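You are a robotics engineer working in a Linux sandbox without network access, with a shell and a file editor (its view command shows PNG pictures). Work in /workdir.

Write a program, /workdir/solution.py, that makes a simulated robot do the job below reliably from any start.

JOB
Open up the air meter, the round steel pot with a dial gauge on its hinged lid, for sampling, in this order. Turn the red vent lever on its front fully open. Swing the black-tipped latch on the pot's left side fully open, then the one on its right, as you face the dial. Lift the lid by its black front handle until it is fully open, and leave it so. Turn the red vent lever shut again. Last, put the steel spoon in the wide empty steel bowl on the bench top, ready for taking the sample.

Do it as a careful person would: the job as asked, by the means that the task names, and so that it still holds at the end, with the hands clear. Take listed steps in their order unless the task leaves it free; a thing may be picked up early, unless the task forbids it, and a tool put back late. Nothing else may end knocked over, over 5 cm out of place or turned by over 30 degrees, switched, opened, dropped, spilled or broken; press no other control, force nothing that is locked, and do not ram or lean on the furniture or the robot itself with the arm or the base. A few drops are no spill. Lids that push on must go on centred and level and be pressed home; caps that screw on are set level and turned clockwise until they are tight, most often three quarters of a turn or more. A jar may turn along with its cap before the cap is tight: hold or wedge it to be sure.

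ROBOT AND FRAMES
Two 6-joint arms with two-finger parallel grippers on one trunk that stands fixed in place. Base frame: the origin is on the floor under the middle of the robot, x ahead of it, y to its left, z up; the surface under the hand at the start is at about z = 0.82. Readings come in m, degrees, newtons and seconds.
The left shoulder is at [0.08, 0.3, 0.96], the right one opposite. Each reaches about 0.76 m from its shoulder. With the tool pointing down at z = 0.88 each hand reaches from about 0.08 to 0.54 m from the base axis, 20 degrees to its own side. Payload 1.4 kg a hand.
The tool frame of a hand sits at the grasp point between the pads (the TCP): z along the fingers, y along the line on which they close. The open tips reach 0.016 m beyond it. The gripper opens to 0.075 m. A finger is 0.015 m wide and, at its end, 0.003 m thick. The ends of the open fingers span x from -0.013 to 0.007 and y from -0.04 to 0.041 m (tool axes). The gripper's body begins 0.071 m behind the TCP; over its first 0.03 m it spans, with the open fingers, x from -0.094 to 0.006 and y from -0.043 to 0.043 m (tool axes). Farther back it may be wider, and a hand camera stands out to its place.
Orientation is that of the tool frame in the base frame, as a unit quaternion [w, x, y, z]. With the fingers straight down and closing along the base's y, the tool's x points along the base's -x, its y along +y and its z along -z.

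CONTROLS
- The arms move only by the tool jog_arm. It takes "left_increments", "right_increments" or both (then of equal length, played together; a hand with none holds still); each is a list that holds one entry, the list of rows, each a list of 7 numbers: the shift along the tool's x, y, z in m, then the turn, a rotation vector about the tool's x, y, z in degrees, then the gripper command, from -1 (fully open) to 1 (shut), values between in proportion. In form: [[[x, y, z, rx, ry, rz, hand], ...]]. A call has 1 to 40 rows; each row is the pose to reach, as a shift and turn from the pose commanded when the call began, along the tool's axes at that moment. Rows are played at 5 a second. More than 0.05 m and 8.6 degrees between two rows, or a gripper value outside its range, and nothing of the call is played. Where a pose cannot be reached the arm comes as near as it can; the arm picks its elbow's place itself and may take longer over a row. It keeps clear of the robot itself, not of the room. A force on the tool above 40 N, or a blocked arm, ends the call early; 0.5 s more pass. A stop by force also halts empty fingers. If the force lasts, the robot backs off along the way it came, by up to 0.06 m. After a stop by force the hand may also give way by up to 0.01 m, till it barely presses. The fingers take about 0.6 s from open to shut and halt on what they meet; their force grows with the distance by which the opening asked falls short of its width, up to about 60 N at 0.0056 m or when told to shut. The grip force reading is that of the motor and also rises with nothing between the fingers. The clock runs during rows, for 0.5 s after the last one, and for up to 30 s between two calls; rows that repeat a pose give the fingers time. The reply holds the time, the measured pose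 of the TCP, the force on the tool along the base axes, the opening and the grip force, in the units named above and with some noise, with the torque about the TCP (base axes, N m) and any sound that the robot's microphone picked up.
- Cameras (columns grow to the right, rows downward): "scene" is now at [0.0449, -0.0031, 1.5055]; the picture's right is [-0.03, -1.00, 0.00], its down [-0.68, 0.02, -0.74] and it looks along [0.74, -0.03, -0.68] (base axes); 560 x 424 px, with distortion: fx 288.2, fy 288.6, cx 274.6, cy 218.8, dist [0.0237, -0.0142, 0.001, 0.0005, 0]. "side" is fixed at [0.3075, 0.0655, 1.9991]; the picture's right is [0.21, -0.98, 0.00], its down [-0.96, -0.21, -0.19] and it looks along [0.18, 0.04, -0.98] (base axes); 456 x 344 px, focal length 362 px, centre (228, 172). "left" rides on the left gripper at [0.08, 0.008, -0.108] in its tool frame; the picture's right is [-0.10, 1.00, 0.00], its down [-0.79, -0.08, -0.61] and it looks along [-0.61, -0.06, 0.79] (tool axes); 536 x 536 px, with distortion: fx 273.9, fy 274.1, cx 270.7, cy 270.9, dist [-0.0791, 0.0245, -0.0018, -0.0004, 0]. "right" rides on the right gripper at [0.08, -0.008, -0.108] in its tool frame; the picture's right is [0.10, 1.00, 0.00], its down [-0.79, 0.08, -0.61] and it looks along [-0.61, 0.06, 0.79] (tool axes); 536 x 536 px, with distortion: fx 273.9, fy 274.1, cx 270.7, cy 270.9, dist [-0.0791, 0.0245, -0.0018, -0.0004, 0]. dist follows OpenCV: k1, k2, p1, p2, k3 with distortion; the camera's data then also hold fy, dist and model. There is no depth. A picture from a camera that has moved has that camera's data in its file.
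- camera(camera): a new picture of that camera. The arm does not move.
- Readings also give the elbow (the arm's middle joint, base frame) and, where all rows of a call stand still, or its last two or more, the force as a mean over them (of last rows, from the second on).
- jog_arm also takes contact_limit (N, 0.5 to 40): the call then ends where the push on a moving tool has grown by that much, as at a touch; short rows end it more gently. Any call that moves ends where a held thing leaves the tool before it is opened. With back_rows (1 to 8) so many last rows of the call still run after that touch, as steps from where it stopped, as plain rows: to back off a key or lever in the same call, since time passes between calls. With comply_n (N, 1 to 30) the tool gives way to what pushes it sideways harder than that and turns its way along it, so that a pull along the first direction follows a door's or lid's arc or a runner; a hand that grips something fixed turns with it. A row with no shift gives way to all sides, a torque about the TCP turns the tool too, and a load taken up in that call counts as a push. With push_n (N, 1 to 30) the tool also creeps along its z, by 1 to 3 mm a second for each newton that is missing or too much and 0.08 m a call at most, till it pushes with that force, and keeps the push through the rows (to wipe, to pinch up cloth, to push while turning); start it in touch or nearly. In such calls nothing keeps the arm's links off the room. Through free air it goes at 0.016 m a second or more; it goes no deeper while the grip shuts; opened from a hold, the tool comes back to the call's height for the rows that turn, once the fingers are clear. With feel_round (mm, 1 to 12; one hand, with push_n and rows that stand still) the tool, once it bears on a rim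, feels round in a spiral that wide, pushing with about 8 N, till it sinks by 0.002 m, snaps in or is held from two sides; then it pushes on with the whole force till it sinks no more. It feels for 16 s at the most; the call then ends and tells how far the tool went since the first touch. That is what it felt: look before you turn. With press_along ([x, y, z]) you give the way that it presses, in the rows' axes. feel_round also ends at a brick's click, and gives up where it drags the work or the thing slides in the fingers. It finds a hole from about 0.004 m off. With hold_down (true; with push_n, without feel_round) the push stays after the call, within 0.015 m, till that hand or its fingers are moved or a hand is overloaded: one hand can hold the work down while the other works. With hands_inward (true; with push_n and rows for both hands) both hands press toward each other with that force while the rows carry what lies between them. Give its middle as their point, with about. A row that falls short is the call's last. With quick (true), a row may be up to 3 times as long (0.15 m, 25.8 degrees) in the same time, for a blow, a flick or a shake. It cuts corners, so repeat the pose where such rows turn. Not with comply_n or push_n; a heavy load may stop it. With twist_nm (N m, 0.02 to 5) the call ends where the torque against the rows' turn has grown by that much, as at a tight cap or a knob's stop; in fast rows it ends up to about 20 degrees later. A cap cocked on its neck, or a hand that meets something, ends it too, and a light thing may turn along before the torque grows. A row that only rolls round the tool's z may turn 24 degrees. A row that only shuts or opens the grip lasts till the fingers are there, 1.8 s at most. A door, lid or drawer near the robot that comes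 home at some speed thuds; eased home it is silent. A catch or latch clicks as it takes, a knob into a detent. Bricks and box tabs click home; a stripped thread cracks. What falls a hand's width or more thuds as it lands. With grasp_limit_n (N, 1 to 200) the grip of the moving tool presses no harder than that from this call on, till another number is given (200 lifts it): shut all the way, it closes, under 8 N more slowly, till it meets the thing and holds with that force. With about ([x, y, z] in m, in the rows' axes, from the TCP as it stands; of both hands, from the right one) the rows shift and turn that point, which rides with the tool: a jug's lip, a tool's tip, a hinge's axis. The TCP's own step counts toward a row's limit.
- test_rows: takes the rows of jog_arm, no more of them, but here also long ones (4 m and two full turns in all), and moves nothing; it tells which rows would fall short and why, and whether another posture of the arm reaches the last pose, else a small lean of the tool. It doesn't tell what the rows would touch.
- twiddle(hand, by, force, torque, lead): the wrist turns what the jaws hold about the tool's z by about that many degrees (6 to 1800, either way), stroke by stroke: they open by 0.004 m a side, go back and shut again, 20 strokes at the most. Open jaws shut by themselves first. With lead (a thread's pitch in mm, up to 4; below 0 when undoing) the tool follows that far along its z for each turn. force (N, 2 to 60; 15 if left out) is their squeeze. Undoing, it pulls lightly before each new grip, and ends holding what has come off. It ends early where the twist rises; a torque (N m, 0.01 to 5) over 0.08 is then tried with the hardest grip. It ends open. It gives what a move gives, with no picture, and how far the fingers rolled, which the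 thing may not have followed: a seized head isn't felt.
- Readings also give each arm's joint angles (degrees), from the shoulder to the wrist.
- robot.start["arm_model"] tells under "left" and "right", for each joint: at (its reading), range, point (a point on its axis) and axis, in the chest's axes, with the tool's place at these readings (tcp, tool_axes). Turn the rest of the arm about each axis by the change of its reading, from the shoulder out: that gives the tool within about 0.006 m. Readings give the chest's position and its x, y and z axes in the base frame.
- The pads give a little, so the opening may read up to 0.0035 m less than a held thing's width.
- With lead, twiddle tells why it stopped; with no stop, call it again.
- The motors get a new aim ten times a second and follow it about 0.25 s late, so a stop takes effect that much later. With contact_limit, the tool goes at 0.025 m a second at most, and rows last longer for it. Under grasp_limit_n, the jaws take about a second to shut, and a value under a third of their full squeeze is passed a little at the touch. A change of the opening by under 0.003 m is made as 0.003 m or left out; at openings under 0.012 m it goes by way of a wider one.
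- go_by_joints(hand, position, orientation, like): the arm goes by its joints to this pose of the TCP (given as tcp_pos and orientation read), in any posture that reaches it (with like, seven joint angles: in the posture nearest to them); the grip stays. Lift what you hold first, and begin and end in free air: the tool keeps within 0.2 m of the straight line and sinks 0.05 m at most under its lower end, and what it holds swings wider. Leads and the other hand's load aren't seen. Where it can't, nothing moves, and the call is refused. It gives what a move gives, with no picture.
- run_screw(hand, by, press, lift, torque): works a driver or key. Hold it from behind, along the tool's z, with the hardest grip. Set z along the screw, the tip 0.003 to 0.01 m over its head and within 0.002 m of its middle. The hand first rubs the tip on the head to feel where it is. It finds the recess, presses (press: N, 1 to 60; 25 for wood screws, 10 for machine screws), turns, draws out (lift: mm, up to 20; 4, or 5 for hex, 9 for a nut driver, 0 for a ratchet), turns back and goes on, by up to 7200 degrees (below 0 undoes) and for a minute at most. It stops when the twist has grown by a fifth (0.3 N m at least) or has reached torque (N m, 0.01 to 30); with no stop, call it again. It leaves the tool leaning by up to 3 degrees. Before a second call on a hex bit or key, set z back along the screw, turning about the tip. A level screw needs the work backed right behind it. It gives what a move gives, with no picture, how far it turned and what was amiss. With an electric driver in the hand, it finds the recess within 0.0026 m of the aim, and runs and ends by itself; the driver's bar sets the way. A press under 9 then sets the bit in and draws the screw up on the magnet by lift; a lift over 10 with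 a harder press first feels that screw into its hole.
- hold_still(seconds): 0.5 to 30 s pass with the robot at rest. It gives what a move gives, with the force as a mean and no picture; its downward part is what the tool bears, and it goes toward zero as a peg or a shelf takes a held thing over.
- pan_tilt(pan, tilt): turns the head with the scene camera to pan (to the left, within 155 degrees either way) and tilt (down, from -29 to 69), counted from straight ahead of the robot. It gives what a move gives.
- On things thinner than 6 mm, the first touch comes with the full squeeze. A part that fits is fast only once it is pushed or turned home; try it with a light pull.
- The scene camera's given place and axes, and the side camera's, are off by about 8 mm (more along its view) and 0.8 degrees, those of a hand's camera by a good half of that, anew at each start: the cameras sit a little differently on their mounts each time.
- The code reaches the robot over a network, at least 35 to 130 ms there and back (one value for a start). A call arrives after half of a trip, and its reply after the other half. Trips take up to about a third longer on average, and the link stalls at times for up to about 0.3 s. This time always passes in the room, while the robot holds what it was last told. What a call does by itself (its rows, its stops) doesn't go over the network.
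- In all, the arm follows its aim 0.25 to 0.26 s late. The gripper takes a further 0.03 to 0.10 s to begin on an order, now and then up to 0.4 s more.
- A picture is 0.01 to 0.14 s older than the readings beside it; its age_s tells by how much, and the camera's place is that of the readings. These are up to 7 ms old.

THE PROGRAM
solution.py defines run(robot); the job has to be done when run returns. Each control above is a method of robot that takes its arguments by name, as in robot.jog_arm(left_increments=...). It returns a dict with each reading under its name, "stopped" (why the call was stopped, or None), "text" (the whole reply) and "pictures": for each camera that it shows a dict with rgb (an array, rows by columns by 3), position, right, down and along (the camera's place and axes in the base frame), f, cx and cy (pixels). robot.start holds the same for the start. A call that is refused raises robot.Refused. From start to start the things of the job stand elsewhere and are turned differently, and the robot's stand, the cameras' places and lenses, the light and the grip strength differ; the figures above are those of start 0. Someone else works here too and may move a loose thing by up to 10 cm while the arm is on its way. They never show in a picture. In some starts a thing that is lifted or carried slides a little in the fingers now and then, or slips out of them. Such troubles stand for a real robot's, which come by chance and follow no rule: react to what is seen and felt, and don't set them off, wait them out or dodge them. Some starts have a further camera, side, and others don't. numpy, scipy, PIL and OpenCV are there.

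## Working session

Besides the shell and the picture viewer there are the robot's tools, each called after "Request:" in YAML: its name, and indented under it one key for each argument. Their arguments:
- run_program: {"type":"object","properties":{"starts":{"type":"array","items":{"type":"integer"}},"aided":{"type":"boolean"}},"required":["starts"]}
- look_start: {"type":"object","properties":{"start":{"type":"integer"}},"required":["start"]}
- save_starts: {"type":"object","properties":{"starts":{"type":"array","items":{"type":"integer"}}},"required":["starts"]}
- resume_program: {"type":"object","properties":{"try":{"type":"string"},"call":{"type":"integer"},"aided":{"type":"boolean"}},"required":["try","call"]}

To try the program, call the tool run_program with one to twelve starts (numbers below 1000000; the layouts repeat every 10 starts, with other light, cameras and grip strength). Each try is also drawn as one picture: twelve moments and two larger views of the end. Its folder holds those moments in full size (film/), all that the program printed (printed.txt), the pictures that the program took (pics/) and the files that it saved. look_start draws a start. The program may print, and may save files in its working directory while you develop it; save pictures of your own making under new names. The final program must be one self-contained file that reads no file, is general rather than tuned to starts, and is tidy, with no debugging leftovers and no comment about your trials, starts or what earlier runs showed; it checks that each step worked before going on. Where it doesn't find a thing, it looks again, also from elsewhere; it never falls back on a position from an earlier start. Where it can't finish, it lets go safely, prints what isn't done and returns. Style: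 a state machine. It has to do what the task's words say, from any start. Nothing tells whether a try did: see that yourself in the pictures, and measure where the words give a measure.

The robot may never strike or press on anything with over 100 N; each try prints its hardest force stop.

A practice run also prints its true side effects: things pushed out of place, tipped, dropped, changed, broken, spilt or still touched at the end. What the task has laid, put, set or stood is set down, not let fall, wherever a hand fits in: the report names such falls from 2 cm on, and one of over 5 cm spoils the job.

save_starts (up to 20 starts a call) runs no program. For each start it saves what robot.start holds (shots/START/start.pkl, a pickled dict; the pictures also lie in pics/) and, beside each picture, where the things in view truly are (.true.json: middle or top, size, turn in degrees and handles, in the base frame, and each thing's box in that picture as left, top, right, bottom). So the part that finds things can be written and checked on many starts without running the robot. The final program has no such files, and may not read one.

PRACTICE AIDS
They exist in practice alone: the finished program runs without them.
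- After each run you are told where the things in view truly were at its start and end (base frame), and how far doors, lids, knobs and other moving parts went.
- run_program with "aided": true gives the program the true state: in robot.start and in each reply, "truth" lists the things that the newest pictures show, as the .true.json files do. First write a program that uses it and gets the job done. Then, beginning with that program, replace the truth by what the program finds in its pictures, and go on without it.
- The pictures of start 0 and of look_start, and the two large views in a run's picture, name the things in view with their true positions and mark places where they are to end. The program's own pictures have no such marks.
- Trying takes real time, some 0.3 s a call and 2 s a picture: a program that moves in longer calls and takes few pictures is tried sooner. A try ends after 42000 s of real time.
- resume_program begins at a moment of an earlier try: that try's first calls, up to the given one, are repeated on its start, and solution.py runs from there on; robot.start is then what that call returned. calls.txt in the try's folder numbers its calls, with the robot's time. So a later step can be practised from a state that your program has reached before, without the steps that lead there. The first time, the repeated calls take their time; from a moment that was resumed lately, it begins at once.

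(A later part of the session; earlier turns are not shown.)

```bash
cd /workdir; wc -l src/*.py dev/*.py; cat src/a_geometry.py src/b_solids.py src/c_things.py
```

```text
   88 src/a_geometry.py
  120 src/b_solids.py
   85 src/c_things.py
   75 src/d_kinematics.py
  235 src/e_vision.py
  266 src/g_control.py
   77 src/h_plans.py
  127 src/j_job.py
   31 dev/ba.py
   14 dev/crop.py
    7 dev/dump.py
   25 dev/explore.py
   20 dev/explore2.py
   28 dev/fake.py
   19 dev/fit0.py
   55 dev/grip_fit.py
   15 dev/k0.py
   55 dev/kin.py
   17 dev/mont.py
   47 dev/rb.py
    3 dev/sol_dev.py
    9 dev/t_meter.py
   15 dev/tab.py
   23 dev/top.py
   24 dev/util.py
  170 dev/vis.py
   51 dev/wrap.py
 1701 total
"""Open the air meter for sampling, then lay the spoon in the steel bowl.

Places are given in the bench frame: its origin lies on the bench top under the middle of the pot,
x points away from a person who faces the dial, y to that person's left, z up. Poses are 4 x 4
matrices, lengths are in metres and angles in degrees.
"""
import itertools
from collections import Counter, namedtuple

import cv2
import numpy as np
from numpy.linalg import inv, norm
from scipy.spatial.transform import Rotation

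X, Y, Z = range(3)


class Setback(Exception):
    """A step did not work, and may be tried again."""


# ---------------------------------------------------------------- geometry

def unit(v):
    v = np.asarray(v, float)
    return v / np.maximum(norm(v, axis=-1, keepdims=True), 1e-12)


def pose(position=(0, 0, 0), axes=np.eye(3)):
    matrix = np.eye(4)
    matrix[:3, :3], matrix[:3, 3] = axes, position
    return matrix


def shift(x=0.0, y=0.0, z=0.0):
    """Translation; arrays give a stack of poses."""
    offset = np.stack(np.broadcast_arrays(x, y, z), -1)
    matrix = np.tile(np.eye(4), offset.shape[:-1] + (1, 1))
    matrix[..., :3, 3] = offset
    return matrix


def spin(axis, angle):
    """Rotation about a coordinate axis; an array gives a stack of poses."""
    angle = np.radians(angle)
    i, j = (axis + 1) % 3, (axis + 2) % 3
    matrix = np.tile(np.eye(4), np.shape(angle) + (1, 1))
    matrix[..., i, i] = matrix[..., j, j] = np.cos(angle)
    matrix[..., j, i] = np.sin(angle)
    matrix[..., i, j] = -np.sin(angle)
    return matrix


def from_twist(twist):
    """Pose from a shift and a rotation vector."""
    return pose(twist[:3], Rotation.from_rotvec(twist[3:], degrees=True).as_matrix())


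def to_twist(matrix):
    turn = Rotation.from_matrix(matrix[..., :3, :3]).as_rotvec(degrees=True)
    return np.concatenate([matrix[..., :3, 3], turn], -1)


def apply(matrix, points):
    """Points (n x 3) moved by a pose, or by each of a stack of poses."""
    points = np.asarray(points, float)
    if matrix.ndim == 2:
        return points @ matrix[:3, :3].T + matrix[:3, 3]
    return points @ np.swapaxes(matrix[..., :3, :3], -1, -2) + matrix[..., None, :3, 3]


def aim(yaw, pitch, roll=0.0):
    """Tool attitude: fingers toward yaw and pitched down; at roll 0 the camera hangs below."""
    return spin(Z, yaw) @ spin(Y, 90 + np.asarray(pitch)) @ spin(Z, roll)


def line(start, end, step, turn_step=5.0):
    """Evenly spaced poses that lead from start (left out) to end."""
    twist = to_twist(inv(start) @ end)
    count = int(max(norm(twist[:3]) / step, norm(twist[3:]) / turn_step)) + 1
    return np.array([start @ from_twist(twist * (k + 1) / count) for k in range(count)])


def grid(*ranges):
    """All combinations of the given values, as one flat array for each range."""
    return [values.ravel() for values in np.meshgrid(*ranges, indexing="ij")]


# ---------------------------------------------------------------- solids
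# Solids serve both to keep the arms clear and to find things by their outlines. An outline is an
# array with one row for each sample: point, tangent, outward direction, shade, weight.

POINT, TANGENT, OUTWARD, SHADE, WEIGHT = slice(0, 3), slice(3, 6), slice(6, 9), 9, 10
ANY, DARK, BRIGHT, RED, GREEN = range(5)


def outline_rows(points, tangent, outward, shade, weight):
    rows = np.zeros((len(points), 11))
    rows[:, POINT], rows[:, TANGENT], rows[:, OUTWARD] = points, tangent, outward
    rows[:, SHADE], rows[:, WEIGHT] = shade, weight
    return rows[rows[:, WEIGHT] > 0]


def straight_edge(start, end, count, outward, shade, weight):
    points = np.linspace(start, end, count + 2)[1:-1]
    return outline_rows(points, unit(end - start), outward, shade, weight)


class Box:
    def __init__(self, corner, opposite, frame=np.eye(4), shade=ANY, weight=0.0):
        self.frame = frame @ pose(np.add(corner, opposite) / 2)
        self.half = np.abs(np.subtract(opposite, corner)) / 2
        self.shade, self.weight = shade, weight

    def distance(self, points):
        beyond = np.abs((points - self.frame[:3, 3]) @ self.frame[:3, :3]) - self.half
        return norm(np.maximum(beyond, 0), axis=-1) + np.minimum(beyond.max(-1), 0)

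    def outline(self, eye):
        eye, axes = apply(inv(self.frame), eye), self.frame[:3, :3].T
        for i, a, b in itertools.product(range(3), (-1, 1), (-1, 1)):
            j, k = (i + 1) % 3, (i + 2) % 3
            if (a * eye[j] > self.half[j]) != (b * eye[k] > self.half[k]):
                middle = self.frame[:3, 3] + a * self.half[j] * axes[j] + b * self.half[k] * axes[k]
                reach = self.half[i] * axes[i]
                count = int(np.clip(self.half[i] / 0.0022, 2, 14))
                yield straight_edge(middle - reach, middle + reach, count,
                                    a * axes[j] + b * axes[k], self.shade, self.weight)


class Cone:
    """A cylinder or cut cone. samples: counts for the first rim, each side and the second rim."""

    def __init__(self, start, end, radii, frame=np.eye(4), shade=ANY, weight=0.0, samples=(0, 0, 0)):
        self.ends = apply(frame, [start, end])
        self.radii = np.broadcast_to(radii, 2)
        self.length = norm(self.ends[1] - self.ends[0])
        self.axis = unit(self.ends[1] - self.ends[0])
        self.slope = (self.radii[1] - self.radii[0]) / self.length
        self.shade, self.weight, self.samples = shade, weight, samples

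    def _beyond(self, points):
        """How far points lie outside the side wall, and their height along the axis."""
        offset = points - self.ends[0]
        height = offset @ self.axis
        radius = np.sqrt(np.maximum((offset ** 2).sum(-1) - height ** 2, 0))
        wall = np.interp(height, (0, self.length), self.radii)
        return (radius - wall) / np.hypot(1, self.slope), height

    def distance(self, points):
        side, height = self._beyond(points)
        end = np.abs(height - self.length / 2) - self.length / 2
        return np.hypot(np.maximum(side, 0), np.maximum(end, 0)) + np.minimum(np.maximum(side, end), 0)

    def outline(self, eye):
        height = (eye - self.ends[0]) @ self.axis
        toward = eye - self.ends[0] - height * self.axis
        plane = np.array([unit(toward), np.cross(self.axis, unit(toward))])
        grazing = (self.radii[0] + self.slope * height) / max(norm(toward), 1e-6)
        for side in (-1, 1) if abs(grazing) < 1 else ():
            outward = np.array([grazing, side * np.sqrt(1 - grazing ** 2)]) @ plane
            start, end = self.ends + self.radii[:, None] * outward
            yield straight_edge(start, end, self.samples[1], outward, self.shade, self.weight)
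        for end, face_seen in enumerate((height < 0, height > self.length)):
            angles = np.linspace(0, 2 * np.pi, self.samples[2 * end], endpoint=False)
            radial = np.c_[np.cos(angles), np.sin(angles)] @ plane
            side_seen = np.cos(angles) > grazing
            shown = side_seen | face_seen if self.shade == ANY else side_seen != face_seen
            yield outline_rows(self.ends[end] + self.radii[end] * radial, np.cross(self.axis, radial),
                               radial + (2 * end - 1) * self.axis, self.shade, self.weight * shown)


class Cup(Cone):
    """A thin-walled cone that is open at its second end."""

    def distance(self, points):
        side, height = self._beyond(points)
        return np.hypot(side, np.maximum(height - self.length, 0)) - 0.001


class Drawing:
    """Strokes (start, end, samples) without a body; seen from the eye, their shade lies to the left."""

    def __init__(self, strokes, shade):
        self.strokes, self.shade = strokes, shade

    def distance(self, points):
        return np.ones(points.shape[:-1])

    def outline(self, eye):
        for start, end, count in self.strokes:
            outward = unit(np.cross(start - eye, end - start))
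            yield straight_edge(start, end, count, outward, self.shade, 1.0)


def distance(solids, points):
    return np.min([solid.distance(points) for solid in solids], axis=0)


def visible_outline(solids, eye, others=()):
    """The samples of the solids' outlines that neither they nor the others hide from the eye."""
    rows = np.vstack([part for solid in solids for part in solid.outline(eye)])
    to_eye = eye - rows[:, POINT]
    along = np.minimum(np.cumsum(np.geomspace(0.003, 0.02, 26))[:, None], norm(to_eye, axis=1))
    probes = rows[:, POINT] + along[..., None] * unit(to_eye)
    return rows[distance([*solids, *others], probes).min(0) > -0.0003]


# ---------------------------------------------------------------- the things of the job

Hinge = namedtuple("Hinge", "pivot axis sense travel")
HINGES = {
    "vent lever": Hinge((0, 0, 0.135), X, 1, 90),
    "left latch": Hinge((0, 0.118, 0.13), X, -1, 60),
    "right latch": Hinge((0, -0.118, 0.13), X, 1, 60),
    "lid": Hinge((0.133, 0, 0.235), Y, 1, 80),
}
LATCH_SIDES = {"left latch": 1, "right latch": -1}
BUTTON = np.array([-0.04, 0.065, 0.277])
HANDLE_X, HANDLE_Z = -0.158, 0.233
BENCH_HEIGHT, BENCH_FRONT = 0.82, -0.18
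BOWL_FOOT, BOWL_RIM, BOWL_HEIGHT = 0.065, 0.085, 0.08


def swing(part, angle):
    """How a hinged part is moved from its shut place at this angle."""
    hinge = HINGES[part]
    return pose(hinge.pivot) @ spin(hinge.axis, hinge.sense * np.asarray(angle)) @ inv(pose(hinge.pivot))


def grip_solids(part, angle):
    """The piece of a hinged part that a hand takes."""
    frame = swing(part, angle)
    if part == "vent lever":
        return [Box((-0.147, -0.0073, 0.132), (-0.141, 0.0073, 0.2105), frame, RED, 1.5)]
    if part in LATCH_SIDES:
        side = LATCH_SIDES[part]
        return [Box((-0.007, side * 0.1365, 0.217), (0.007, side * 0.158, 0.239), frame, DARK, 1.5)]
    bar = Cone((HANDLE_X, -0.032, HANDLE_Z), (HANDLE_X, 0.032, HANDLE_Z), 0.006, frame, DARK, 1, (0, 12, 0))
    return [bar] + [Cone((-0.15, y, HANDLE_Z), (-0.12, y, HANDLE_Z), 0.006, frame, DARK, 1, (0, 6, 0))
                    for y in (-0.04, 0.04)]


def body_solids(part, angle):
    """The rest of a hinged part."""
    frame = swing(part, angle)
    if part == "vent lever":
        return [Cone((-0.14, 0, 0.135), (-0.11, 0, 0.135), 0.011)]
    if part in LATCH_SIDES:
        side = LATCH_SIDES[part]
        return [Box((-0.011, side * 0.129, 0.126), (0.011, side * 0.135, 0.247), frame, ANY, 0.7),
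                Box((-0.011, side * 0.115, 0.247), (0.011, side * 0.135, 0.252), frame)]
    return [
        Cone((0, 0, 0.221), (0, 0, 0.2455), 0.1245, frame, ANY, 0.5, (0, 3, 64)),  # rim
        Cone((0, 0, 0.245), (0, 0, 0.275), (0.11, 0.04), frame),  # dome
        Cone((0, 0, 0.275), (0, 0, 0.371), 0.04, frame, ANY, 0.5, (0, 6, 20)),  # air chamber
        Cone((-0.055, 0, 0.345), (-0.035, 0, 0.345), 0.0453, frame, ANY, 0.7, (32, 2, 0)),  # gauge
        Cone(BUTTON - (0, 0, 0.004), BUTTON + (0, 0, 0.002), 0.0103, frame, GREEN, 1.5, (14, 2, 14)),
        Cone((0.04, -0.06, 0.26), (0.04, -0.06, 0.385), 0.022, frame),  # pump
        Cone((0.04, -0.06, 0.365), (-0.06, -0.06, 0.418), 0.007, frame),  # pump lever
        Cone((-0.06, -0.06, 0.418), (-0.15, -0.06, 0.466), 0.012, frame, DARK, 1, (10, 8, 10)),
    ]


def pot_solids():
    arc = np.linspace(-0.732, 0.732, 15)
    rim = np.c_[-0.1105 * np.cos(arc), 0.1105 * np.sin(arc), np.zeros(15)]
    label = np.vstack([rim + (0, 0, 0.111), rim[::-1] + (0, 0, 0.041)])
    strokes = [(a, b, 1 if a[Z] == b[Z] else 6) for a, b in zip(label, np.roll(label, -1, axis=0))]
    return [Cone((0, 0, 0), (0, 0, 0.012), 0.1245, weight=0.5, samples=(48, 1, 48)),
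            Cone((0, 0, 0.012), (0, 0, 0.2105), 0.1095, weight=0.5, samples=(0, 16, 0)),
            Cone((0, 0, 0.2105), (0, 0, 0.221), 0.1245, weight=0.5, samples=(64, 1, 0)),
            Drawing(strokes, BRIGHT)]


def meter_solids(angles, taken=None):
    """The whole meter with its parts at these angles, but for the grip of the part that is taken."""
    solids = pot_solids()
    for part, angle in angles.items():
        solids += body_solids(part, angle) + (grip_solids(part, angle) if part != taken else [])
    return solids


def bowl_solid(centre):
    return Cup((0, 0, 0), (0, 0, BOWL_HEIGHT), (BOWL_FOOT, BOWL_RIM), pose(centre), ANY, 1, (24, 6, 60))


BENCH = Box((BENCH_FRONT, -2, -0.25), (0.65, 0.4, 0))
HAMMER_STAND = [Cone((0, -0.65, 0), (0, -0.65, 0.045), 0.122),
                Box((-0.012, -0.8, 0), (0.012, -0.563, 0.7)),
                Box((-0.12, -0.75, 0.38), (0.06, -0.55, 0.7))]
```

```bash
cd /workdir; cat src/d_kinematics.py src/e_vision.py
```

```text
# ---------------------------------------------------------------- arm model
# A posture holds six angles: base yaw, shoulder, elbow, wrist pitch, wrist yaw and roll.

ARM_BASES = {"left": (0.06, 0.3, 0.96), "right": (0.06, -0.3, 0.96)}
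SHOULDER, UPPER_ARM, FOREARM, WRIST = 0.02, 0.264, (0.245, 0.06), 0.074
WRIST_TO_TOOL = shift(0.044, 0, 0.1663)
LOWEST = np.array([-148, -75, 26, -88, -84, -118])
HIGHEST = np.array([148, 118, 175, 88, 84, 118])
STRETCH = np.array([0, 0, 6, 0, 0, 0])  # how much straighter than planned the elbow may get
WIDEST = 0.075
ROBOT_BODY = [Box((-0.12, -0.42, 0.8), (0.17, 0.42, 0.895))]
ROBOT_BODY += [Cone((0, 0, -0.07), (0, 0, 0.04), 0.06, pose(base)) for base in ARM_BASES.values()]


def link_frames(hand, postures):
    """Poses of the upper arm, the forearm, the wrist and the tool in the robot's base frame."""
    yaw, shoulder, elbow, pitch, wag, roll = np.moveaxis(postures, -1, 0)
    upper = pose(ARM_BASES[hand]) @ spin(Z, yaw) @ shift(SHOULDER) @ spin(Y, shoulder)
    fore = upper @ shift(z=UPPER_ARM) @ spin(Y, elbow - 90)
    wrist = fore @ shift(FOREARM[0], 0, FOREARM[1]) @ spin(Y, pitch)
    return upper, fore, wrist, wrist @ shift(WRIST) @ aim(wag, 0, roll) @ WRIST_TO_TOOL


def forward(hand, postures):
    return link_frames(hand, postures)[-1]


def inverse(hand, tools):
    """Postures for tool poses in the base frame; one out of reach has a straight elbow."""
    centre = (tools @ inv(WRIST_TO_TOOL))[..., :3, 3] - ARM_BASES[hand]
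    yaw = np.degrees(np.arctan2(centre[..., Y], centre[..., X]))
    local = spin(Z, -yaw) @ tools
    wag = np.degrees(np.arcsin(np.clip(local[..., Y, Z], -1, 1)))
    dip = np.arctan2(-local[..., Z, Z], local[..., X, Z])
    rolled = np.swapaxes(spin(Y, np.degrees(dip)) @ aim(wag, 0), -1, -2) @ local
    roll = np.degrees(np.arctan2(rolled[..., Y, X], rolled[..., X, X]))
    out = norm(centre[..., :2], axis=-1) - SHOULDER - WRIST * np.cos(dip)
    up = centre[..., Z] + WRIST * np.sin(dip)
    fore = norm(FOREARM)
    bend = np.arccos(np.clip((out ** 2 + up ** 2 - UPPER_ARM ** 2 - fore ** 2) / (2 * UPPER_ARM * fore), -1, 1))
    shoulder = np.arctan2(out, up) - np.arctan2(fore * np.sin(bend), UPPER_ARM + fore * np.cos(bend))
    elbow = bend + np.arctan2(FOREARM[1], FOREARM[0])
    pitches = np.degrees([shoulder, elbow, dip - shoulder - elbow + np.pi / 2])
    return np.stack([yaw, *pitches, wag, roll], -1)


def slack(postures):
    """The least angle that is left to any joint's end."""
    return np.minimum(postures - LOWEST, HIGHEST - postures).min(-1)


def link_spheres(gap):
    """Spheres (x, y, z, radius) that cover each link, in the frames of link_frames."""
    upper = [(0, 0, 0.2, 0.04), (0, 0, UPPER_ARM, 0.055)]
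    fore = [(0.05, 0, 0.05, 0.05)] + [(x, 0, 0.06, 0.036) for x in (0.1, 0.145, 0.19)]
    wrist = [(0, 0, 0, 0.046), (0.04, 0, 0.03, 0.04), (WRIST, 0, 0, 0.04), (WRIST, 0, 0.035, 0.038)]
    finger = [(0.003, 0.013, 0.003), (-0.008, 0.011, 0.003), (0.003, 0, 0.003), (-0.016, 0, 0.003),
              (0.002, -0.013, 0.004), (-0.026, -0.013, 0.004)]
    finger += [(x, -0.032, 0.008) for x in (-0.002, -0.022, -0.044)]
    finger += [(x, -0.056, 0.013) for x in (-0.006, -0.033, -0.06, -0.086)]
    tool = [(x, side * (gap / 2 + r - 0.001), z, r) for x, z, r in finger for side in (-1, 1)]
    tool += [(x, y, -0.082, 0.017) for x in (-0.008, -0.044, -0.08) for y in (-0.033, 0, 0.033)]
    tool += [(-0.044, 0, -0.12, 0.035), (0.082, 0, -0.118, 0.024)]
    tool += [(x, 0, -0.122, 0.01) for x in (0.005, 0.025, 0.045)]
    return [np.array(spheres) for spheres in (upper, fore, wrist, tool)]


def arm_spheres(hand, postures, gap, load=()):
    """Centres and radii of the arm's spheres in the base frame; load: more spheres on the tool."""
    links = link_spheres(gap)
    links[-1] = np.vstack([links[-1], *load])
    centres = [apply(frame, link[:, :3]) for frame, link in zip(link_frames(hand, postures), links)]
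    return np.concatenate(centres, -2), np.concatenate([link[:, 3] for link in links])


# ---------------------------------------------------------------- fitting outlines to pictures
# A "sight" is the pose of a model in a camera's frame (x right, y down, z along the view).

Fit = namedtuple("Fit", "sight score information")


class View:
    """A picture with its lens, its colour gradients, and a mask of what the robot itself hides."""

    def __init__(self, picture):
        self.rgb = np.asarray(picture["rgb"], np.float32)
        self.size = np.array(self.rgb.shape[1::-1])
        axes = np.c_[picture["right"], picture["down"], picture["along"]]
        self.pose = pose(picture["position"], Rotation.from_matrix(axes).as_matrix())
        self.focal = np.array([picture["f"], picture.get("fy", picture["f"])])
        self.centre = np.array([picture["cx"], picture["cy"]]) - 0.5
        self.distortion = np.array(picture.get("dist", np.zeros(5)), float)
        self.hidden = np.zeros(self.rgb.shape[:2], np.uint8)
        red, green, blue = cv2.split(np.sqrt(cv2.GaussianBlur(self.rgb, (0, 0), 0.8) + 8))
        light = (red + green + blue) / 3
        self.greenness = green - np.maximum(red, blue)
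        rising_outward = {ANY: light, DARK: light, BRIGHT: -light, RED: green - red, GREEN: red - green}
        self.gradients = [np.dstack([cv2.Scharr(channel, -1, 1, 0), cv2.Scharr(channel, -1, 0, 1)]) / 32
                          for channel in rising_outward.values()]
        smooth = np.array([cv2.GaussianBlur(gradient, (0, 0), 1.8) for gradient in self.gradients])
        self.directions = smooth / (norm(smooth, axis=-1, keepdims=True) + np.float32(0.08))

    def project(self, points):
        x, y = np.moveaxis(np.clip(points[..., :2] / np.maximum(points[..., 2:], 1e-3), -4, 4), -1, 0)
        k1, k2, p1, p2, k3 = self.distortion
        r2 = np.minimum(x * x + y * y, 2.5)
        scale = 1 + r2 * (k1 + r2 * (k2 + r2 * k3))
        return np.stack([x * scale + 2 * p1 * x * y + p2 * (r2 + 2 * x * x),
                         y * scale + 2 * p2 * x * y + p1 * (r2 + 2 * y * y)], -1) * self.focal + self.centre

    def rays(self, pixels):
        ideal = (np.reshape(pixels, (-1, 1, 2)) - self.centre) / self.focal
        ideal = cv2.undistortPoints(ideal, np.eye(3), self.distortion)[:, 0]
        return unit(np.c_[ideal, np.ones(len(ideal))])

    def lookup(self, image, pixels):
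        column, row = np.moveaxis(np.clip(np.rint(pixels).astype(int), 0, self.size - 1), -1, 0)
        return image[row, column]

    def shows(self, pixels):
        return ((pixels > 3) & (pixels < self.size - 4)).all(-1) & (self.lookup(self.hidden, pixels) == 0)

    def hide_hull(self, points):
        hull = cv2.convexHull(np.rint(self.project(points)).astype(np.int32))
        cv2.fillConvexPoly(self.hidden, hull, 1)
        cv2.polylines(self.hidden, [hull], True, 1, 7)

    def hide_spheres(self, centres, radii):
        ball = unit([step for step in itertools.product((-1, 0, 1), repeat=3) if any(step)])
        for centre, radius in zip(centres, radii):
            if centre[Z] > radius + 0.02:
                self.hide_hull(centre + radius * ball)

    def trace(self, sight, rows):
        """Pixels and outward normals of an outline's samples."""
        pixels, ahead, outside = (self.project(apply(sight, rows[:, POINT] + 1e-4 * step))
                                  for step in (0, rows[:, TANGENT], rows[:, OUTWARD]))
        normals = unit(ahead - pixels)[..., ::-1] * (1, -1)
        return pixels, normals * np.where(((outside - pixels) * normals).sum(-1, keepdims=True) < 0, -1, 1)

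    def agreement(self, sight, rows):
        """How well the picture's edges run along an outline, for one sight or for each of a stack."""
        pixels, normals = self.trace(sight, rows)
        match = np.zeros(pixels.shape[:-1])
        for shade in np.unique(rows[:, SHADE]).astype(int):
            these = rows[:, SHADE] == shade
            along = (self.lookup(self.directions[shade], pixels[..., these, :]) * normals[..., these, :]).sum(-1)
            match[..., these] = along * (along if shade == ANY else np.abs(along))
        return (match * self.shows(pixels)) @ rows[:, WEIGHT]

    def nearest_edges(self, rows, pixels, normals, reach):
        """For each sample, the offset in pixels along its normal to an edge, and that edge's strength."""
        steps = np.arange(-reach, reach + 0.1, 0.25)
        probes = (pixels[:, None] + steps[:, None] * normals[:, None]).astype(np.float32)
        gradient = np.zeros_like(probes)
        for shade in np.unique(rows[:, SHADE]).astype(int):
            these = rows[:, SHADE] == shade
            gradient[these] = cv2.remap(self.gradients[shade], probes[these], None, cv2.INTER_LINEAR)
        rise = (gradient * normals[:, None]).sum(-1)
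        rise = np.where(rows[:, SHADE, None] == ANY, np.abs(rise), np.maximum(rise, 0))
        rise *= (rise / (norm(gradient, axis=-1) + 1e-6)) ** 4
        inner = rise[:, 1:-1]
        peaks = inner * ((inner >= rise[:, 2:]) & (inner > rise[:, :-2]))
        best = (peaks / (peaks + 0.4) * np.exp(-0.5 * (steps[1:-1] / reach) ** 2)).argmax(1)
        height = peaks[np.arange(len(best)), best]
        window = rise ** 2 * (np.abs(steps - steps[best + 1, None]) < 1.6)
        return window @ steps / (window.sum(1) + 1e-9), height ** 2 / (height ** 2 + 0.15 ** 2)


def eye_of(sight):
    return inv(sight)[:3, 3]


def on_plane(view, sight, pixels, height):
    """Where the rays of these pixels meet a level plane of the model; nan where they don't."""
    eye, rays = eye_of(sight), view.rays(pixels) @ sight[:3, :3]
    along = (height - eye[Z]) / rays[:, Z]
    return eye + np.where(along > 0, along, np.nan)[:, None] * rays


def rough_fit(view, solids, sight, reach):
    """The sight that suits best among those whose picture lies up to reach pixels from the guess."""
    rows = visible_outline(solids, eye_of(sight))
    half = reach // 2
    span = 2 * half + 1
    field = (view.directions * (view.hidden == 0)[..., None])[:, ::2, ::2]
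    field = np.pad(np.moveaxis(field, -1, 1), ((0, 0), (0, 0), (span, span), (span, span)))
    best = (0.0, sight, None, None)
    for roll, depth in itertools.product((-6, -3, 0, 3, 6), (-0.02, -0.01, 0, 0.01, 0.02)):
        trial = shift(z=depth) @ spin(Z, roll) @ sight
        pixels, normals = view.trace(trial, rows)
        near = ((pixels > -reach) & (pixels < view.size + reach - 2)).all(1)
        votes = np.zeros((span, span), np.float32)
        corners = np.rint(pixels[near] / 2).astype(int) + half + 1
        for (x, y), normal, row in zip(corners, normals[near].astype(np.float32), rows[near].tolist()):
            patch = field[int(row[SHADE]), :, y:y + span, x:x + span]
            along = patch[0] * normal[0] + patch[1] * normal[1]
            votes += row[WEIGHT] * along * (along if row[SHADE] == ANY else np.abs(along))
        if votes.max() > best[0]:
            offset = 2 * (np.array(np.unravel_index(votes.argmax(), votes.shape))[::-1] - half)
            best = (votes.max(), trial, pixels[view.shows(pixels + offset)], offset)
    _, trial, pixels, offset = best
    if pixels is None or len(pixels) < 20:
        return sight
    return pose(axes=Rotation.align_vectors(view.rays(pixels + offset), view.rays(pixels))[0].as_matrix()) @ trial


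def fine_fit(view, solids, sight, guess, spread, reaches):
    """Draw the outline onto the nearest edges; spread is how far (m, degrees) the guess may be off."""
    prior = np.diag(np.repeat(spread, 3) ** -2.0)
    nudges = np.array([from_twist(twist) for twist in 1e-5 * np.eye(6)])
    for reach in reaches:
        rows = visible_outline(solids, eye_of(sight))
        rows = rows[view.shows(view.trace(sight, rows)[0])]
        if len(rows) < 25:
            return Fit(sight, 0.0, prior)
        pixels, normals = view.trace(sight, rows)
        offsets, strength = view.nearest_edges(rows, pixels, normals, reach)
        slopes = ((view.project(apply(nudges @ sight, rows[:, POINT])) - pixels) * normals).sum(-1) / 1e-5
        pull, step = prior @ to_twist(sight @ inv(guess)), np.zeros(6)
        for _ in range(6):
            misses = offsets - step @ slopes
            weights = rows[:, WEIGHT] * strength / (1 + (4 * misses / reach) ** 2) ** 2 / 6
            information = (slopes * weights) @ slopes.T + prior
            step = np.linalg.solve(information, slopes @ (weights * offsets) - pull)
        sight = from_twist(step) @ sight
    return Fit(sight, np.average(strength * (np.abs(misses) < 1.5), weights=rows[:, WEIGHT]), information)


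def best_fit(fits):
    return max(fits, key=lambda fit: fit.score, default=Fit(None, 0.0, None))


# ---------------------------------------------------------------- seeing the hand and the meter

# The open left gripper as its camera sees it: corners (mm, tool frame) and samples up to the next one.
FINGER_OUTLINE = np.array([
    (-36.3, 62.4, -68.2, 8), (3.4, 61.3, -69.0, 8), (4.4, 60.4, -48.8, 12), (4.7, 44.3, -11.3, 8),
    (4.5, 39.6, 15.7, 2), (4.4, 36.9, 15.4, 8), (-9.4, 36.3, 9.5, 10), (-52.2, 39.6, -33.6, 0),
    (4.8, 25.5, -63.1, 10), (4.7, 2.5, -63.1, 0), (-2.4, 2.4, -69.7, 8), (-2.4, -17.5, -69.7, 0),
    (-66.1, -42.2, -43.4, 14), (-7.6, -37.0, 13.6, 3), (4.4, -37.7, 15.5, 2), (4.4, -40.4, 16.0, 8),
    (4.4, -45.2, -11.1, 12), (4.5, -62.9, -53.0, 4), (4.5, -62.9, -61.2, 8), (-37.3, -62.3, -61.6, 0)])
GOOD_FIT = 0.5


def fit_fingers(view, hand, guess):
    """How the hand's camera truly sits on its mount, from the open fingers in its picture."""
    corners, counts = FINGER_OUTLINE[:, :3] / 1000, FINGER_OUTLINE[:, 3].astype(int)
    strokes = list(zip(corners, corners[1:], counts))
    if hand == "right":
        strokes = [(end * (1, -1, 1), start * (1, -1, 1), count) for start, end, count in strokes]
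    solids = [Drawing(strokes, DARK)]
    across = np.arange(-0.0105, 0.011, 0.0015)
    trials = shift(*grid(across, across, np.arange(-0.03, 0.031, 0.002))) @ guess
    ranked = np.argsort(-view.agreement(trials, visible_outline(solids, eye_of(guess))))
    return best_fit(fine_fit(view, solids, trials[k], guess, (0.01, 0.45), (8, 6, 4, 3, 3)) for k in ranked[:5])


def hide_gripper(view, mount, gap):
    finger = np.array([(0.006, 0, 0.016), (0.006, 0.003, 0.016), (-0.009, 0, 0.015), (0.006, 0.025, -0.05),
                       (0.006, 0.025, -0.07), (-0.095, 0.025, -0.07), (-0.095, 0, -0.05), (0.006, 0, -0.07)])
    for side in (-1, 1):
        view.hide_hull(apply(mount, (finger + (0, gap / 2, 0)) * (1, side, 1)))
    view.hide_hull(apply(mount, np.transpose(grid((-0.095, 0.005), (-0.043, 0.043), (-0.15, -0.063)))))


def search_meter(view, angles):
    """Find the meter anywhere in a picture of the head camera, beginning with its green button."""
    spots = cv2.GaussianBlur(view.greenness, (0, 0), 1.5) - cv2.GaussianBlur(view.greenness, (0, 0), 6)
    rows, columns = np.nonzero((spots == cv2.dilate(spots, np.ones((15, 15)))) & (spots > 0.15))
    peaks = np.c_[columns, rows][np.argsort(-spots[rows, columns])]
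    buttons = on_plane(view, inv(view.pose), peaks, BENCH_HEIGHT + BUTTON[Z]) if len(peaks) else np.zeros((0, 3))
    solids, guesses = meter_solids(angles), []
    for button in buttons[norm(buttons[:, :2], axis=1) < 1.2][:4]:
        bearing = np.degrees(np.arctan2(button[Y], button[X]))
        guesses += list(inv(view.pose) @ pose(button) @ spin(Z, bearing + np.arange(-70, 71, 5)) @ pose(-BUTTON))
    guesses.sort(key=lambda sight: -view.agreement(sight, visible_outline(solids, eye_of(sight))))
    return best_fit(fine_fit(view, solids, sight, sight, (0.03, 2.0), (6, 4, 3, 3)) for sight in guesses[:3])


def refind_meter(view, angles, guess, reach, spread):
    """Fit the meter near where it is expected."""
    solids = meter_solids(angles)
    starts = (guess, rough_fit(view, solids, guess, reach))
    return best_fit(fine_fit(view, solids, start, guess, spread, (10, 8, 6, 5, 4, 3, 3)) for start in starts)


def read_angle(view, sight, angles, part):
    """The angle at which a picture shows a hinged part, or None if it does not show it well."""
    others = meter_solids({name: angle for name, angle in angles.items() if name != part})
    eye = eye_of(sight)

    def outline_at(angle):
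        rows = visible_outline(body_solids(part, angle) + grip_solids(part, angle), eye, others)
        return rows[view.shows(view.trace(sight, rows)[0])]

    def support(angle):
        rows = outline_at(angle)
        offsets, strength = view.nearest_edges(rows, *view.trace(sight, rows), 3)
        return rows[:, WEIGHT] @ (strength * np.exp(-0.5 * offsets ** 2)) / (rows[:, WEIGHT].sum() + 5)

    def evidence(angle):
        rows = outline_at(angle)
        return view.agreement(sight, rows) - 0.15 * rows[:, WEIGHT].sum()

    likely = sorted(range(-4, HINGES[part].travel + 5, 2), key=evidence)[-3:]
    angle = max(np.unique(np.add.outer(likely, np.arange(-3, 3.1, 0.5))), key=support)
    return float(angle) if support(angle) > 0.33 else None
```

```bash
cd /workdir; cat src/g_control.py
```

```text
# ---------------------------------------------------------------- what the robot knows

class Calibration:
    """Kalman filter for the bench's place (x, y, z, yaw) and the error in each joint's reading."""

    JOINTS = {"left": slice(4, 10), "right": slice(10, 16)}
    FIRST_SPREAD = [0.015, 0.015, 0.003, 1.0] + 2 * [0.6, 0.6, 0.6, 2.0, 2.0, 2.0]
    JOINT_DRIFT = np.array([0.25, 0.25, 0.25, 0.7, 0.7, 0.7])

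    def __init__(self):
        self.state = np.zeros(16)
        self.covariance = np.diag(self.FIRST_SPREAD) ** 2

    def bench(self, nudge=0.0):
        x, y, z, yaw = (self.state + nudge)[:4]
        return shift(x, y, z) @ spin(Z, yaw)

    def errors(self, hand, nudge=0.0):
        return (self.state + nudge)[self.JOINTS[hand]]

    def tool(self, hand, reading, nudge=0.0):
        """Where on the bench the tool truly is when it is read at this pose."""
        return inv(self.bench(nudge)) @ forward(hand, inverse(hand, reading) + self.errors(hand, nudge))

    def update(self, hand, reading, mount, fit):
        """Take in a sight of the meter from a hand's camera."""
        joints = self.JOINTS[hand]
        self.covariance[joints, joints] += np.diag(self.JOINT_DRIFT ** 2)
        unsight = self.tool(hand, reading) @ inv(mount)
        slopes = np.array([to_twist(mount @ inv(self.tool(hand, reading, nudge)) @ unsight) / 1e-5
                           for nudge in 1e-5 * np.eye(16)]).T
        gain = self.covariance @ slopes.T @ inv(slopes @ self.covariance @ slopes.T + inv(fit.information))
        self.state += gain @ to_twist(fit.sight @ unsight)
        self.covariance -= gain @ slopes @ self.covariance


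class World:
    """The robot with its latest readings, and where the things around it are."""

    def __init__(self, robot):
        self.robot = robot
        self.readings = robot.start
        self.calibration = Calibration()
        self.angles = {part: 0.0 for part in HINGES}
        self.bowl = None
        self.arms = {hand: Arm(self, hand) for hand in ARM_BASES}

    def solids(self, angles=None, taken=None):
        bowl = [] if self.bowl is None else [bowl_solid(self.bowl)]
        return meter_solids({**self.angles, **(angles or {})}, taken) + HAMMER_STAND + bowl

    def scene_view(self):
        view = View(self.robot.camera(camera="scene")["pictures"]["scene"])
        for arm in self.arms.values():
            centres, radii = arm.spheres()
            view.hide_spheres(apply(inv(view.pose), centres), radii + 0.008)
        return view

    def face(self, point):
        """Turn the head toward a point on the bench."""
        x, y, z = apply(self.calibration.bench(), point) - (0, 0, self.robot.start["pictures"]["scene"]["position"][Z])
        self.robot.pan_tilt(pan=float(np.degrees(np.arctan2(y, x))),
                            tilt=float(min(np.degrees(np.arctan2(-z, np.hypot(x, y))), 65)))


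# ---------------------------------------------------------------- moving an arm

FOLDED = np.array([0, -35, 125, 50, 0, 0])
TRAVEL_MARGIN = 0.035


class Arm:
    """One arm. Its methods take true poses on the bench; only `command` is in the readings' terms."""

    def __init__(self, world, hand):
        self.world, self.robot, self.hand = world, world.robot, hand
        self.command = self.reading()
        self.command_exact = False
        self.trim = np.zeros(3)
        self.opening = WIDEST
        self.load = []
        self.given_mount = inv(View(self.robot.start["pictures"][hand]).pose) @ self.reading()
        self.mount = Fit(self.given_mount, 0.0, None)

    def read(self, name):
        return self.world.readings[f"{self.hand}_{name}"]

    def reading(self):
        return pose(self.read("tcp_pos"), Rotation.from_quat(np.roll(self.read("orientation"), -1)).as_matrix())

    def tool(self):
        return self.world.calibration.tool(self.hand, self.reading())

    def target(self):
        """The pose that the tool has last been sent to."""
        return self.world.calibration.tool(self.hand, pose(-self.trim) @ self.command)

    def postures(self, tools):
        return inverse(self.hand, self.world.calibration.bench() @ tools)

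    def slack(self, postures):
        return slack(postures - self.world.calibration.errors(self.hand))

    def spheres(self):
        return arm_spheres(self.hand, inverse(self.hand, self.reading()), self.read("finger_gap"))

    def clearance(self, postures, solids, gap, load=()):
        """The arm's least distance to the solids, the robot's deck and the other arm."""
        centres, radii = arm_spheres(self.hand, postures, gap, load)
        others, other_radii = next(arm for arm in self.world.arms.values() if arm is not self).spheres()
        room = np.minimum(distance(solids, apply(inv(self.world.calibration.bench()), centres)),
                          distance(ROBOT_BODY, centres))
        for other, radius in zip(others[other_radii > 0.012], other_radii[other_radii > 0.012]):
            room = np.minimum(room, norm(centres - other, axis=-1) - max(radius, 0.06))
        return (room - radii).min(-1)

    def play(self, commands, **options):
        """Send poses in the readings' terms. False if the robot stopped on the way."""
        grip = float(np.clip(1 - 2 * self.opening / WIDEST, -1, 1))
        rows = [self.command]
        for command in commands:
            rows.extend(line(rows[-1], command, 0.045, 8.0))
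        for first in range(1, len(rows), 40):
            batch = np.array(rows[first:first + 40])
            increments = [twist + [grip] for twist in to_twist(inv(self.command) @ batch).tolist()]
            self.world.readings = self.robot.jog_arm(**{f"{self.hand}_increments": [increments]}, **options)
            self.command = batch[-1]
            if self.world.readings["stopped"]:
                self.command, self.command_exact, self.trim = self.reading(), False, np.zeros(3)
                return False
        return True

    def pin_command(self):
        """In free air, make sure that the robot's commanded pose is the one on record here."""
        yaw, shoulder, elbow, pitch, wag, roll = inverse(self.hand, self.command).tolist()
        side = -1 if self.hand == "left" else 1
        try:
            self.world.readings = self.robot.go_by_joints(
                hand=self.hand, position=self.command[:3, 3].tolist(),
                orientation=np.roll(Rotation.from_matrix(self.command[:3, :3]).as_quat(), 1).tolist(),
                like=[side * yaw, shoulder, 0.0, elbow, pitch, 90 - side * wag, side * roll])
            self.command_exact = not self.world.readings["stopped"]
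        except self.robot.Refused:
            self.command_exact = False

    def pass_postures(self, postures, **options):
        postures = postures - self.world.calibration.errors(self.hand)
        return self.play(pose(self.trim) @ forward(self.hand, np.clip(postures, LOWEST - STRETCH, HIGHEST)), **options)

    def follow(self, tools, **options):
        return self.pass_postures(self.postures(np.asarray(tools)), **options)

    def glide(self, goal, step=0.012):
        """A short straight move on which nothing should be met."""
        if not self.follow(line(self.target(), goal, step)):
            raise Setback(f"the {self.hand} hand was stopped: {self.world.readings['stopped']}")

    def settle(self, tolerance=0.0015):
        """Trim the command until the soft arm has truly come to its target."""
        for _ in range(3):
            miss = self.command[:3, 3] - self.trim - self.reading()[:3, 3]
            if norm(miss) < tolerance or norm(self.trim + miss) > 0.016:
                break
            self.trim = self.trim + miss
            self.play([pose(miss) @ self.command])

    def relax(self):
        """Take the strain off whatever is held, by commanding the pose that the tool has."""
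        self.trim = np.zeros(3)
        self.play(line(self.command, self.reading(), 0.008, 3.0))

    def open_to(self, opening):
        if opening != self.opening:
            self.opening = opening
            self.play([self.command] * 2)

    def grasp(self, force):
        """Shut the fingers, and tell the gap at which they halt."""
        self.opening = 0.0
        self.play([self.command] * 3, grasp_limit_n=force)
        return self.read("finger_gap")

    def joint_line(self, start, end):
        """Postures from start (left out) to end, one row's travel apart."""
        tools = forward(self.hand, np.linspace(start, end, 11))
        steps = to_twist(inv(tools[:-1]) @ tools[1:])
        count = max(norm(steps[:, :3], axis=1).max() / 0.003, norm(steps[:, 3:], axis=1).max() / 0.7,
                    np.abs(end - start).max() / 8)
        return np.linspace(start, end, int(count) + 2)[1:]

    def detours(self, posture):
        """Postures by which the arm might leave or reach this one."""
        tool = forward(self.hand, posture)
        back, up = grid((0, 0.05, 0.1), (0, 0.05, 0.1, 0.16))
        folding = np.outer((0.25, 0.5, 0.75, 1), (FOLDED - posture) * (0, 1, 1, 1, 0, 0))
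        scatter = np.random.default_rng(0).normal((0, -15, 0, 0, 0, 0), (14, 14, 18, 20, 20, 10), (24, 6))
        postures = np.vstack([inverse(self.hand, shift(z=up) @ tool @ shift(z=-back))[1:],
                              posture + folding, posture + scatter])
        return [posture, *postures[self.slack(postures) > 1]]

    def route(self, goal):
        """Postures that lead to the goal clear of everything known, or None."""
        start, solids = self.postures(self.target()), self.world.solids() + [BENCH]
        ends = np.array([start, goal])
        end_places = forward(self.hand, ends)[:, :3, 3]
        end_room = self.clearance(ends, solids, self.opening, self.load) - 0.004

        def is_clear(a, b):
            path = self.joint_line(a, b)
            away = norm(forward(self.hand, path)[:, None, :3, 3] - end_places, axis=-1)
            needed = np.minimum((end_room + 0.15 * away).min(1), TRAVEL_MARGIN)
            return (self.clearance(path, solids, self.opening, self.load) >= needed).all()

        def length(pair):
            return norm(np.diff([start, *pair, goal], axis=0) * (1, 1, 0.7, 0.4, 0.4, 0.2), axis=1).sum()

        if is_clear(start, goal):
            return self.joint_line(start, goal)
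        exits = [posture for posture in self.detours(start) if is_clear(start, posture)]
        entries = [posture for posture in self.detours(goal) if is_clear(goal, posture)]
        for a, b in sorted(itertools.product(exits, entries), key=length):
            if is_clear(a, b):
                return np.vstack([self.joint_line(start, a), self.joint_line(a, b), self.joint_line(b, goal)])
        return None

    def sweep(self, postures):
        """Go through free air; after a bump, back off the way the arm came."""
        if not self.command_exact:
            self.pin_command()
        self.trim = np.zeros(3)
        if not self.pass_postures(np.vstack([postures, postures[-1]])):
            reason = self.world.readings["stopped"]
            reached = norm(postures - self.postures(self.tool()), axis=1).argmin()
            self.pass_postures(postures[max(reached - 3, 0):max(reached, 1)][::-1])
            raise Setback(f"the {self.hand} arm was stopped on its way: {reason}")

    def travel(self, goal):
        """Go to a posture by a clear route."""
        postures = self.route(goal)
        if postures is None:
            raise Setback(f"the {self.hand} arm has no clear way")
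        self.sweep(postures)

    def fold_up(self):
        """Draw the hand up and in from where it hangs at first, before anything has been seen."""
        start = inverse(self.hand, self.command)
        self.sweep(self.joint_line(start, np.r_[start[0], FOLDED[1:]]))

    def view(self):
        """A picture of the hand's camera, and the bench's sight in it by the present calibration."""
        view = View(self.robot.camera(camera=self.hand)["pictures"][self.hand])
        if self.mount.score < 0.8 and self.read("finger_gap") > WIDEST - 0.001:
            self.mount = best_fit([self.mount, fit_fingers(view, self.hand, self.given_mount)])
        hide_gripper(view, self.mount.sight, self.read("finger_gap"))
        return view, self.mount.sight @ inv(self.tool())

    def look_at_meter(self):
        """Calibrate the arm on the meter. Gives the view and the meter's sight, None if it isn't seen."""
        view, guess = self.view()
        fit = refind_meter(view, self.world.angles, guess, 64, (0.012, 4.0))
        if fit.score < GOOD_FIT:
            return view, None
        self.world.calibration.update(self.hand, self.reading(), self.mount.sight, fit)
        return view, fit.sight
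```

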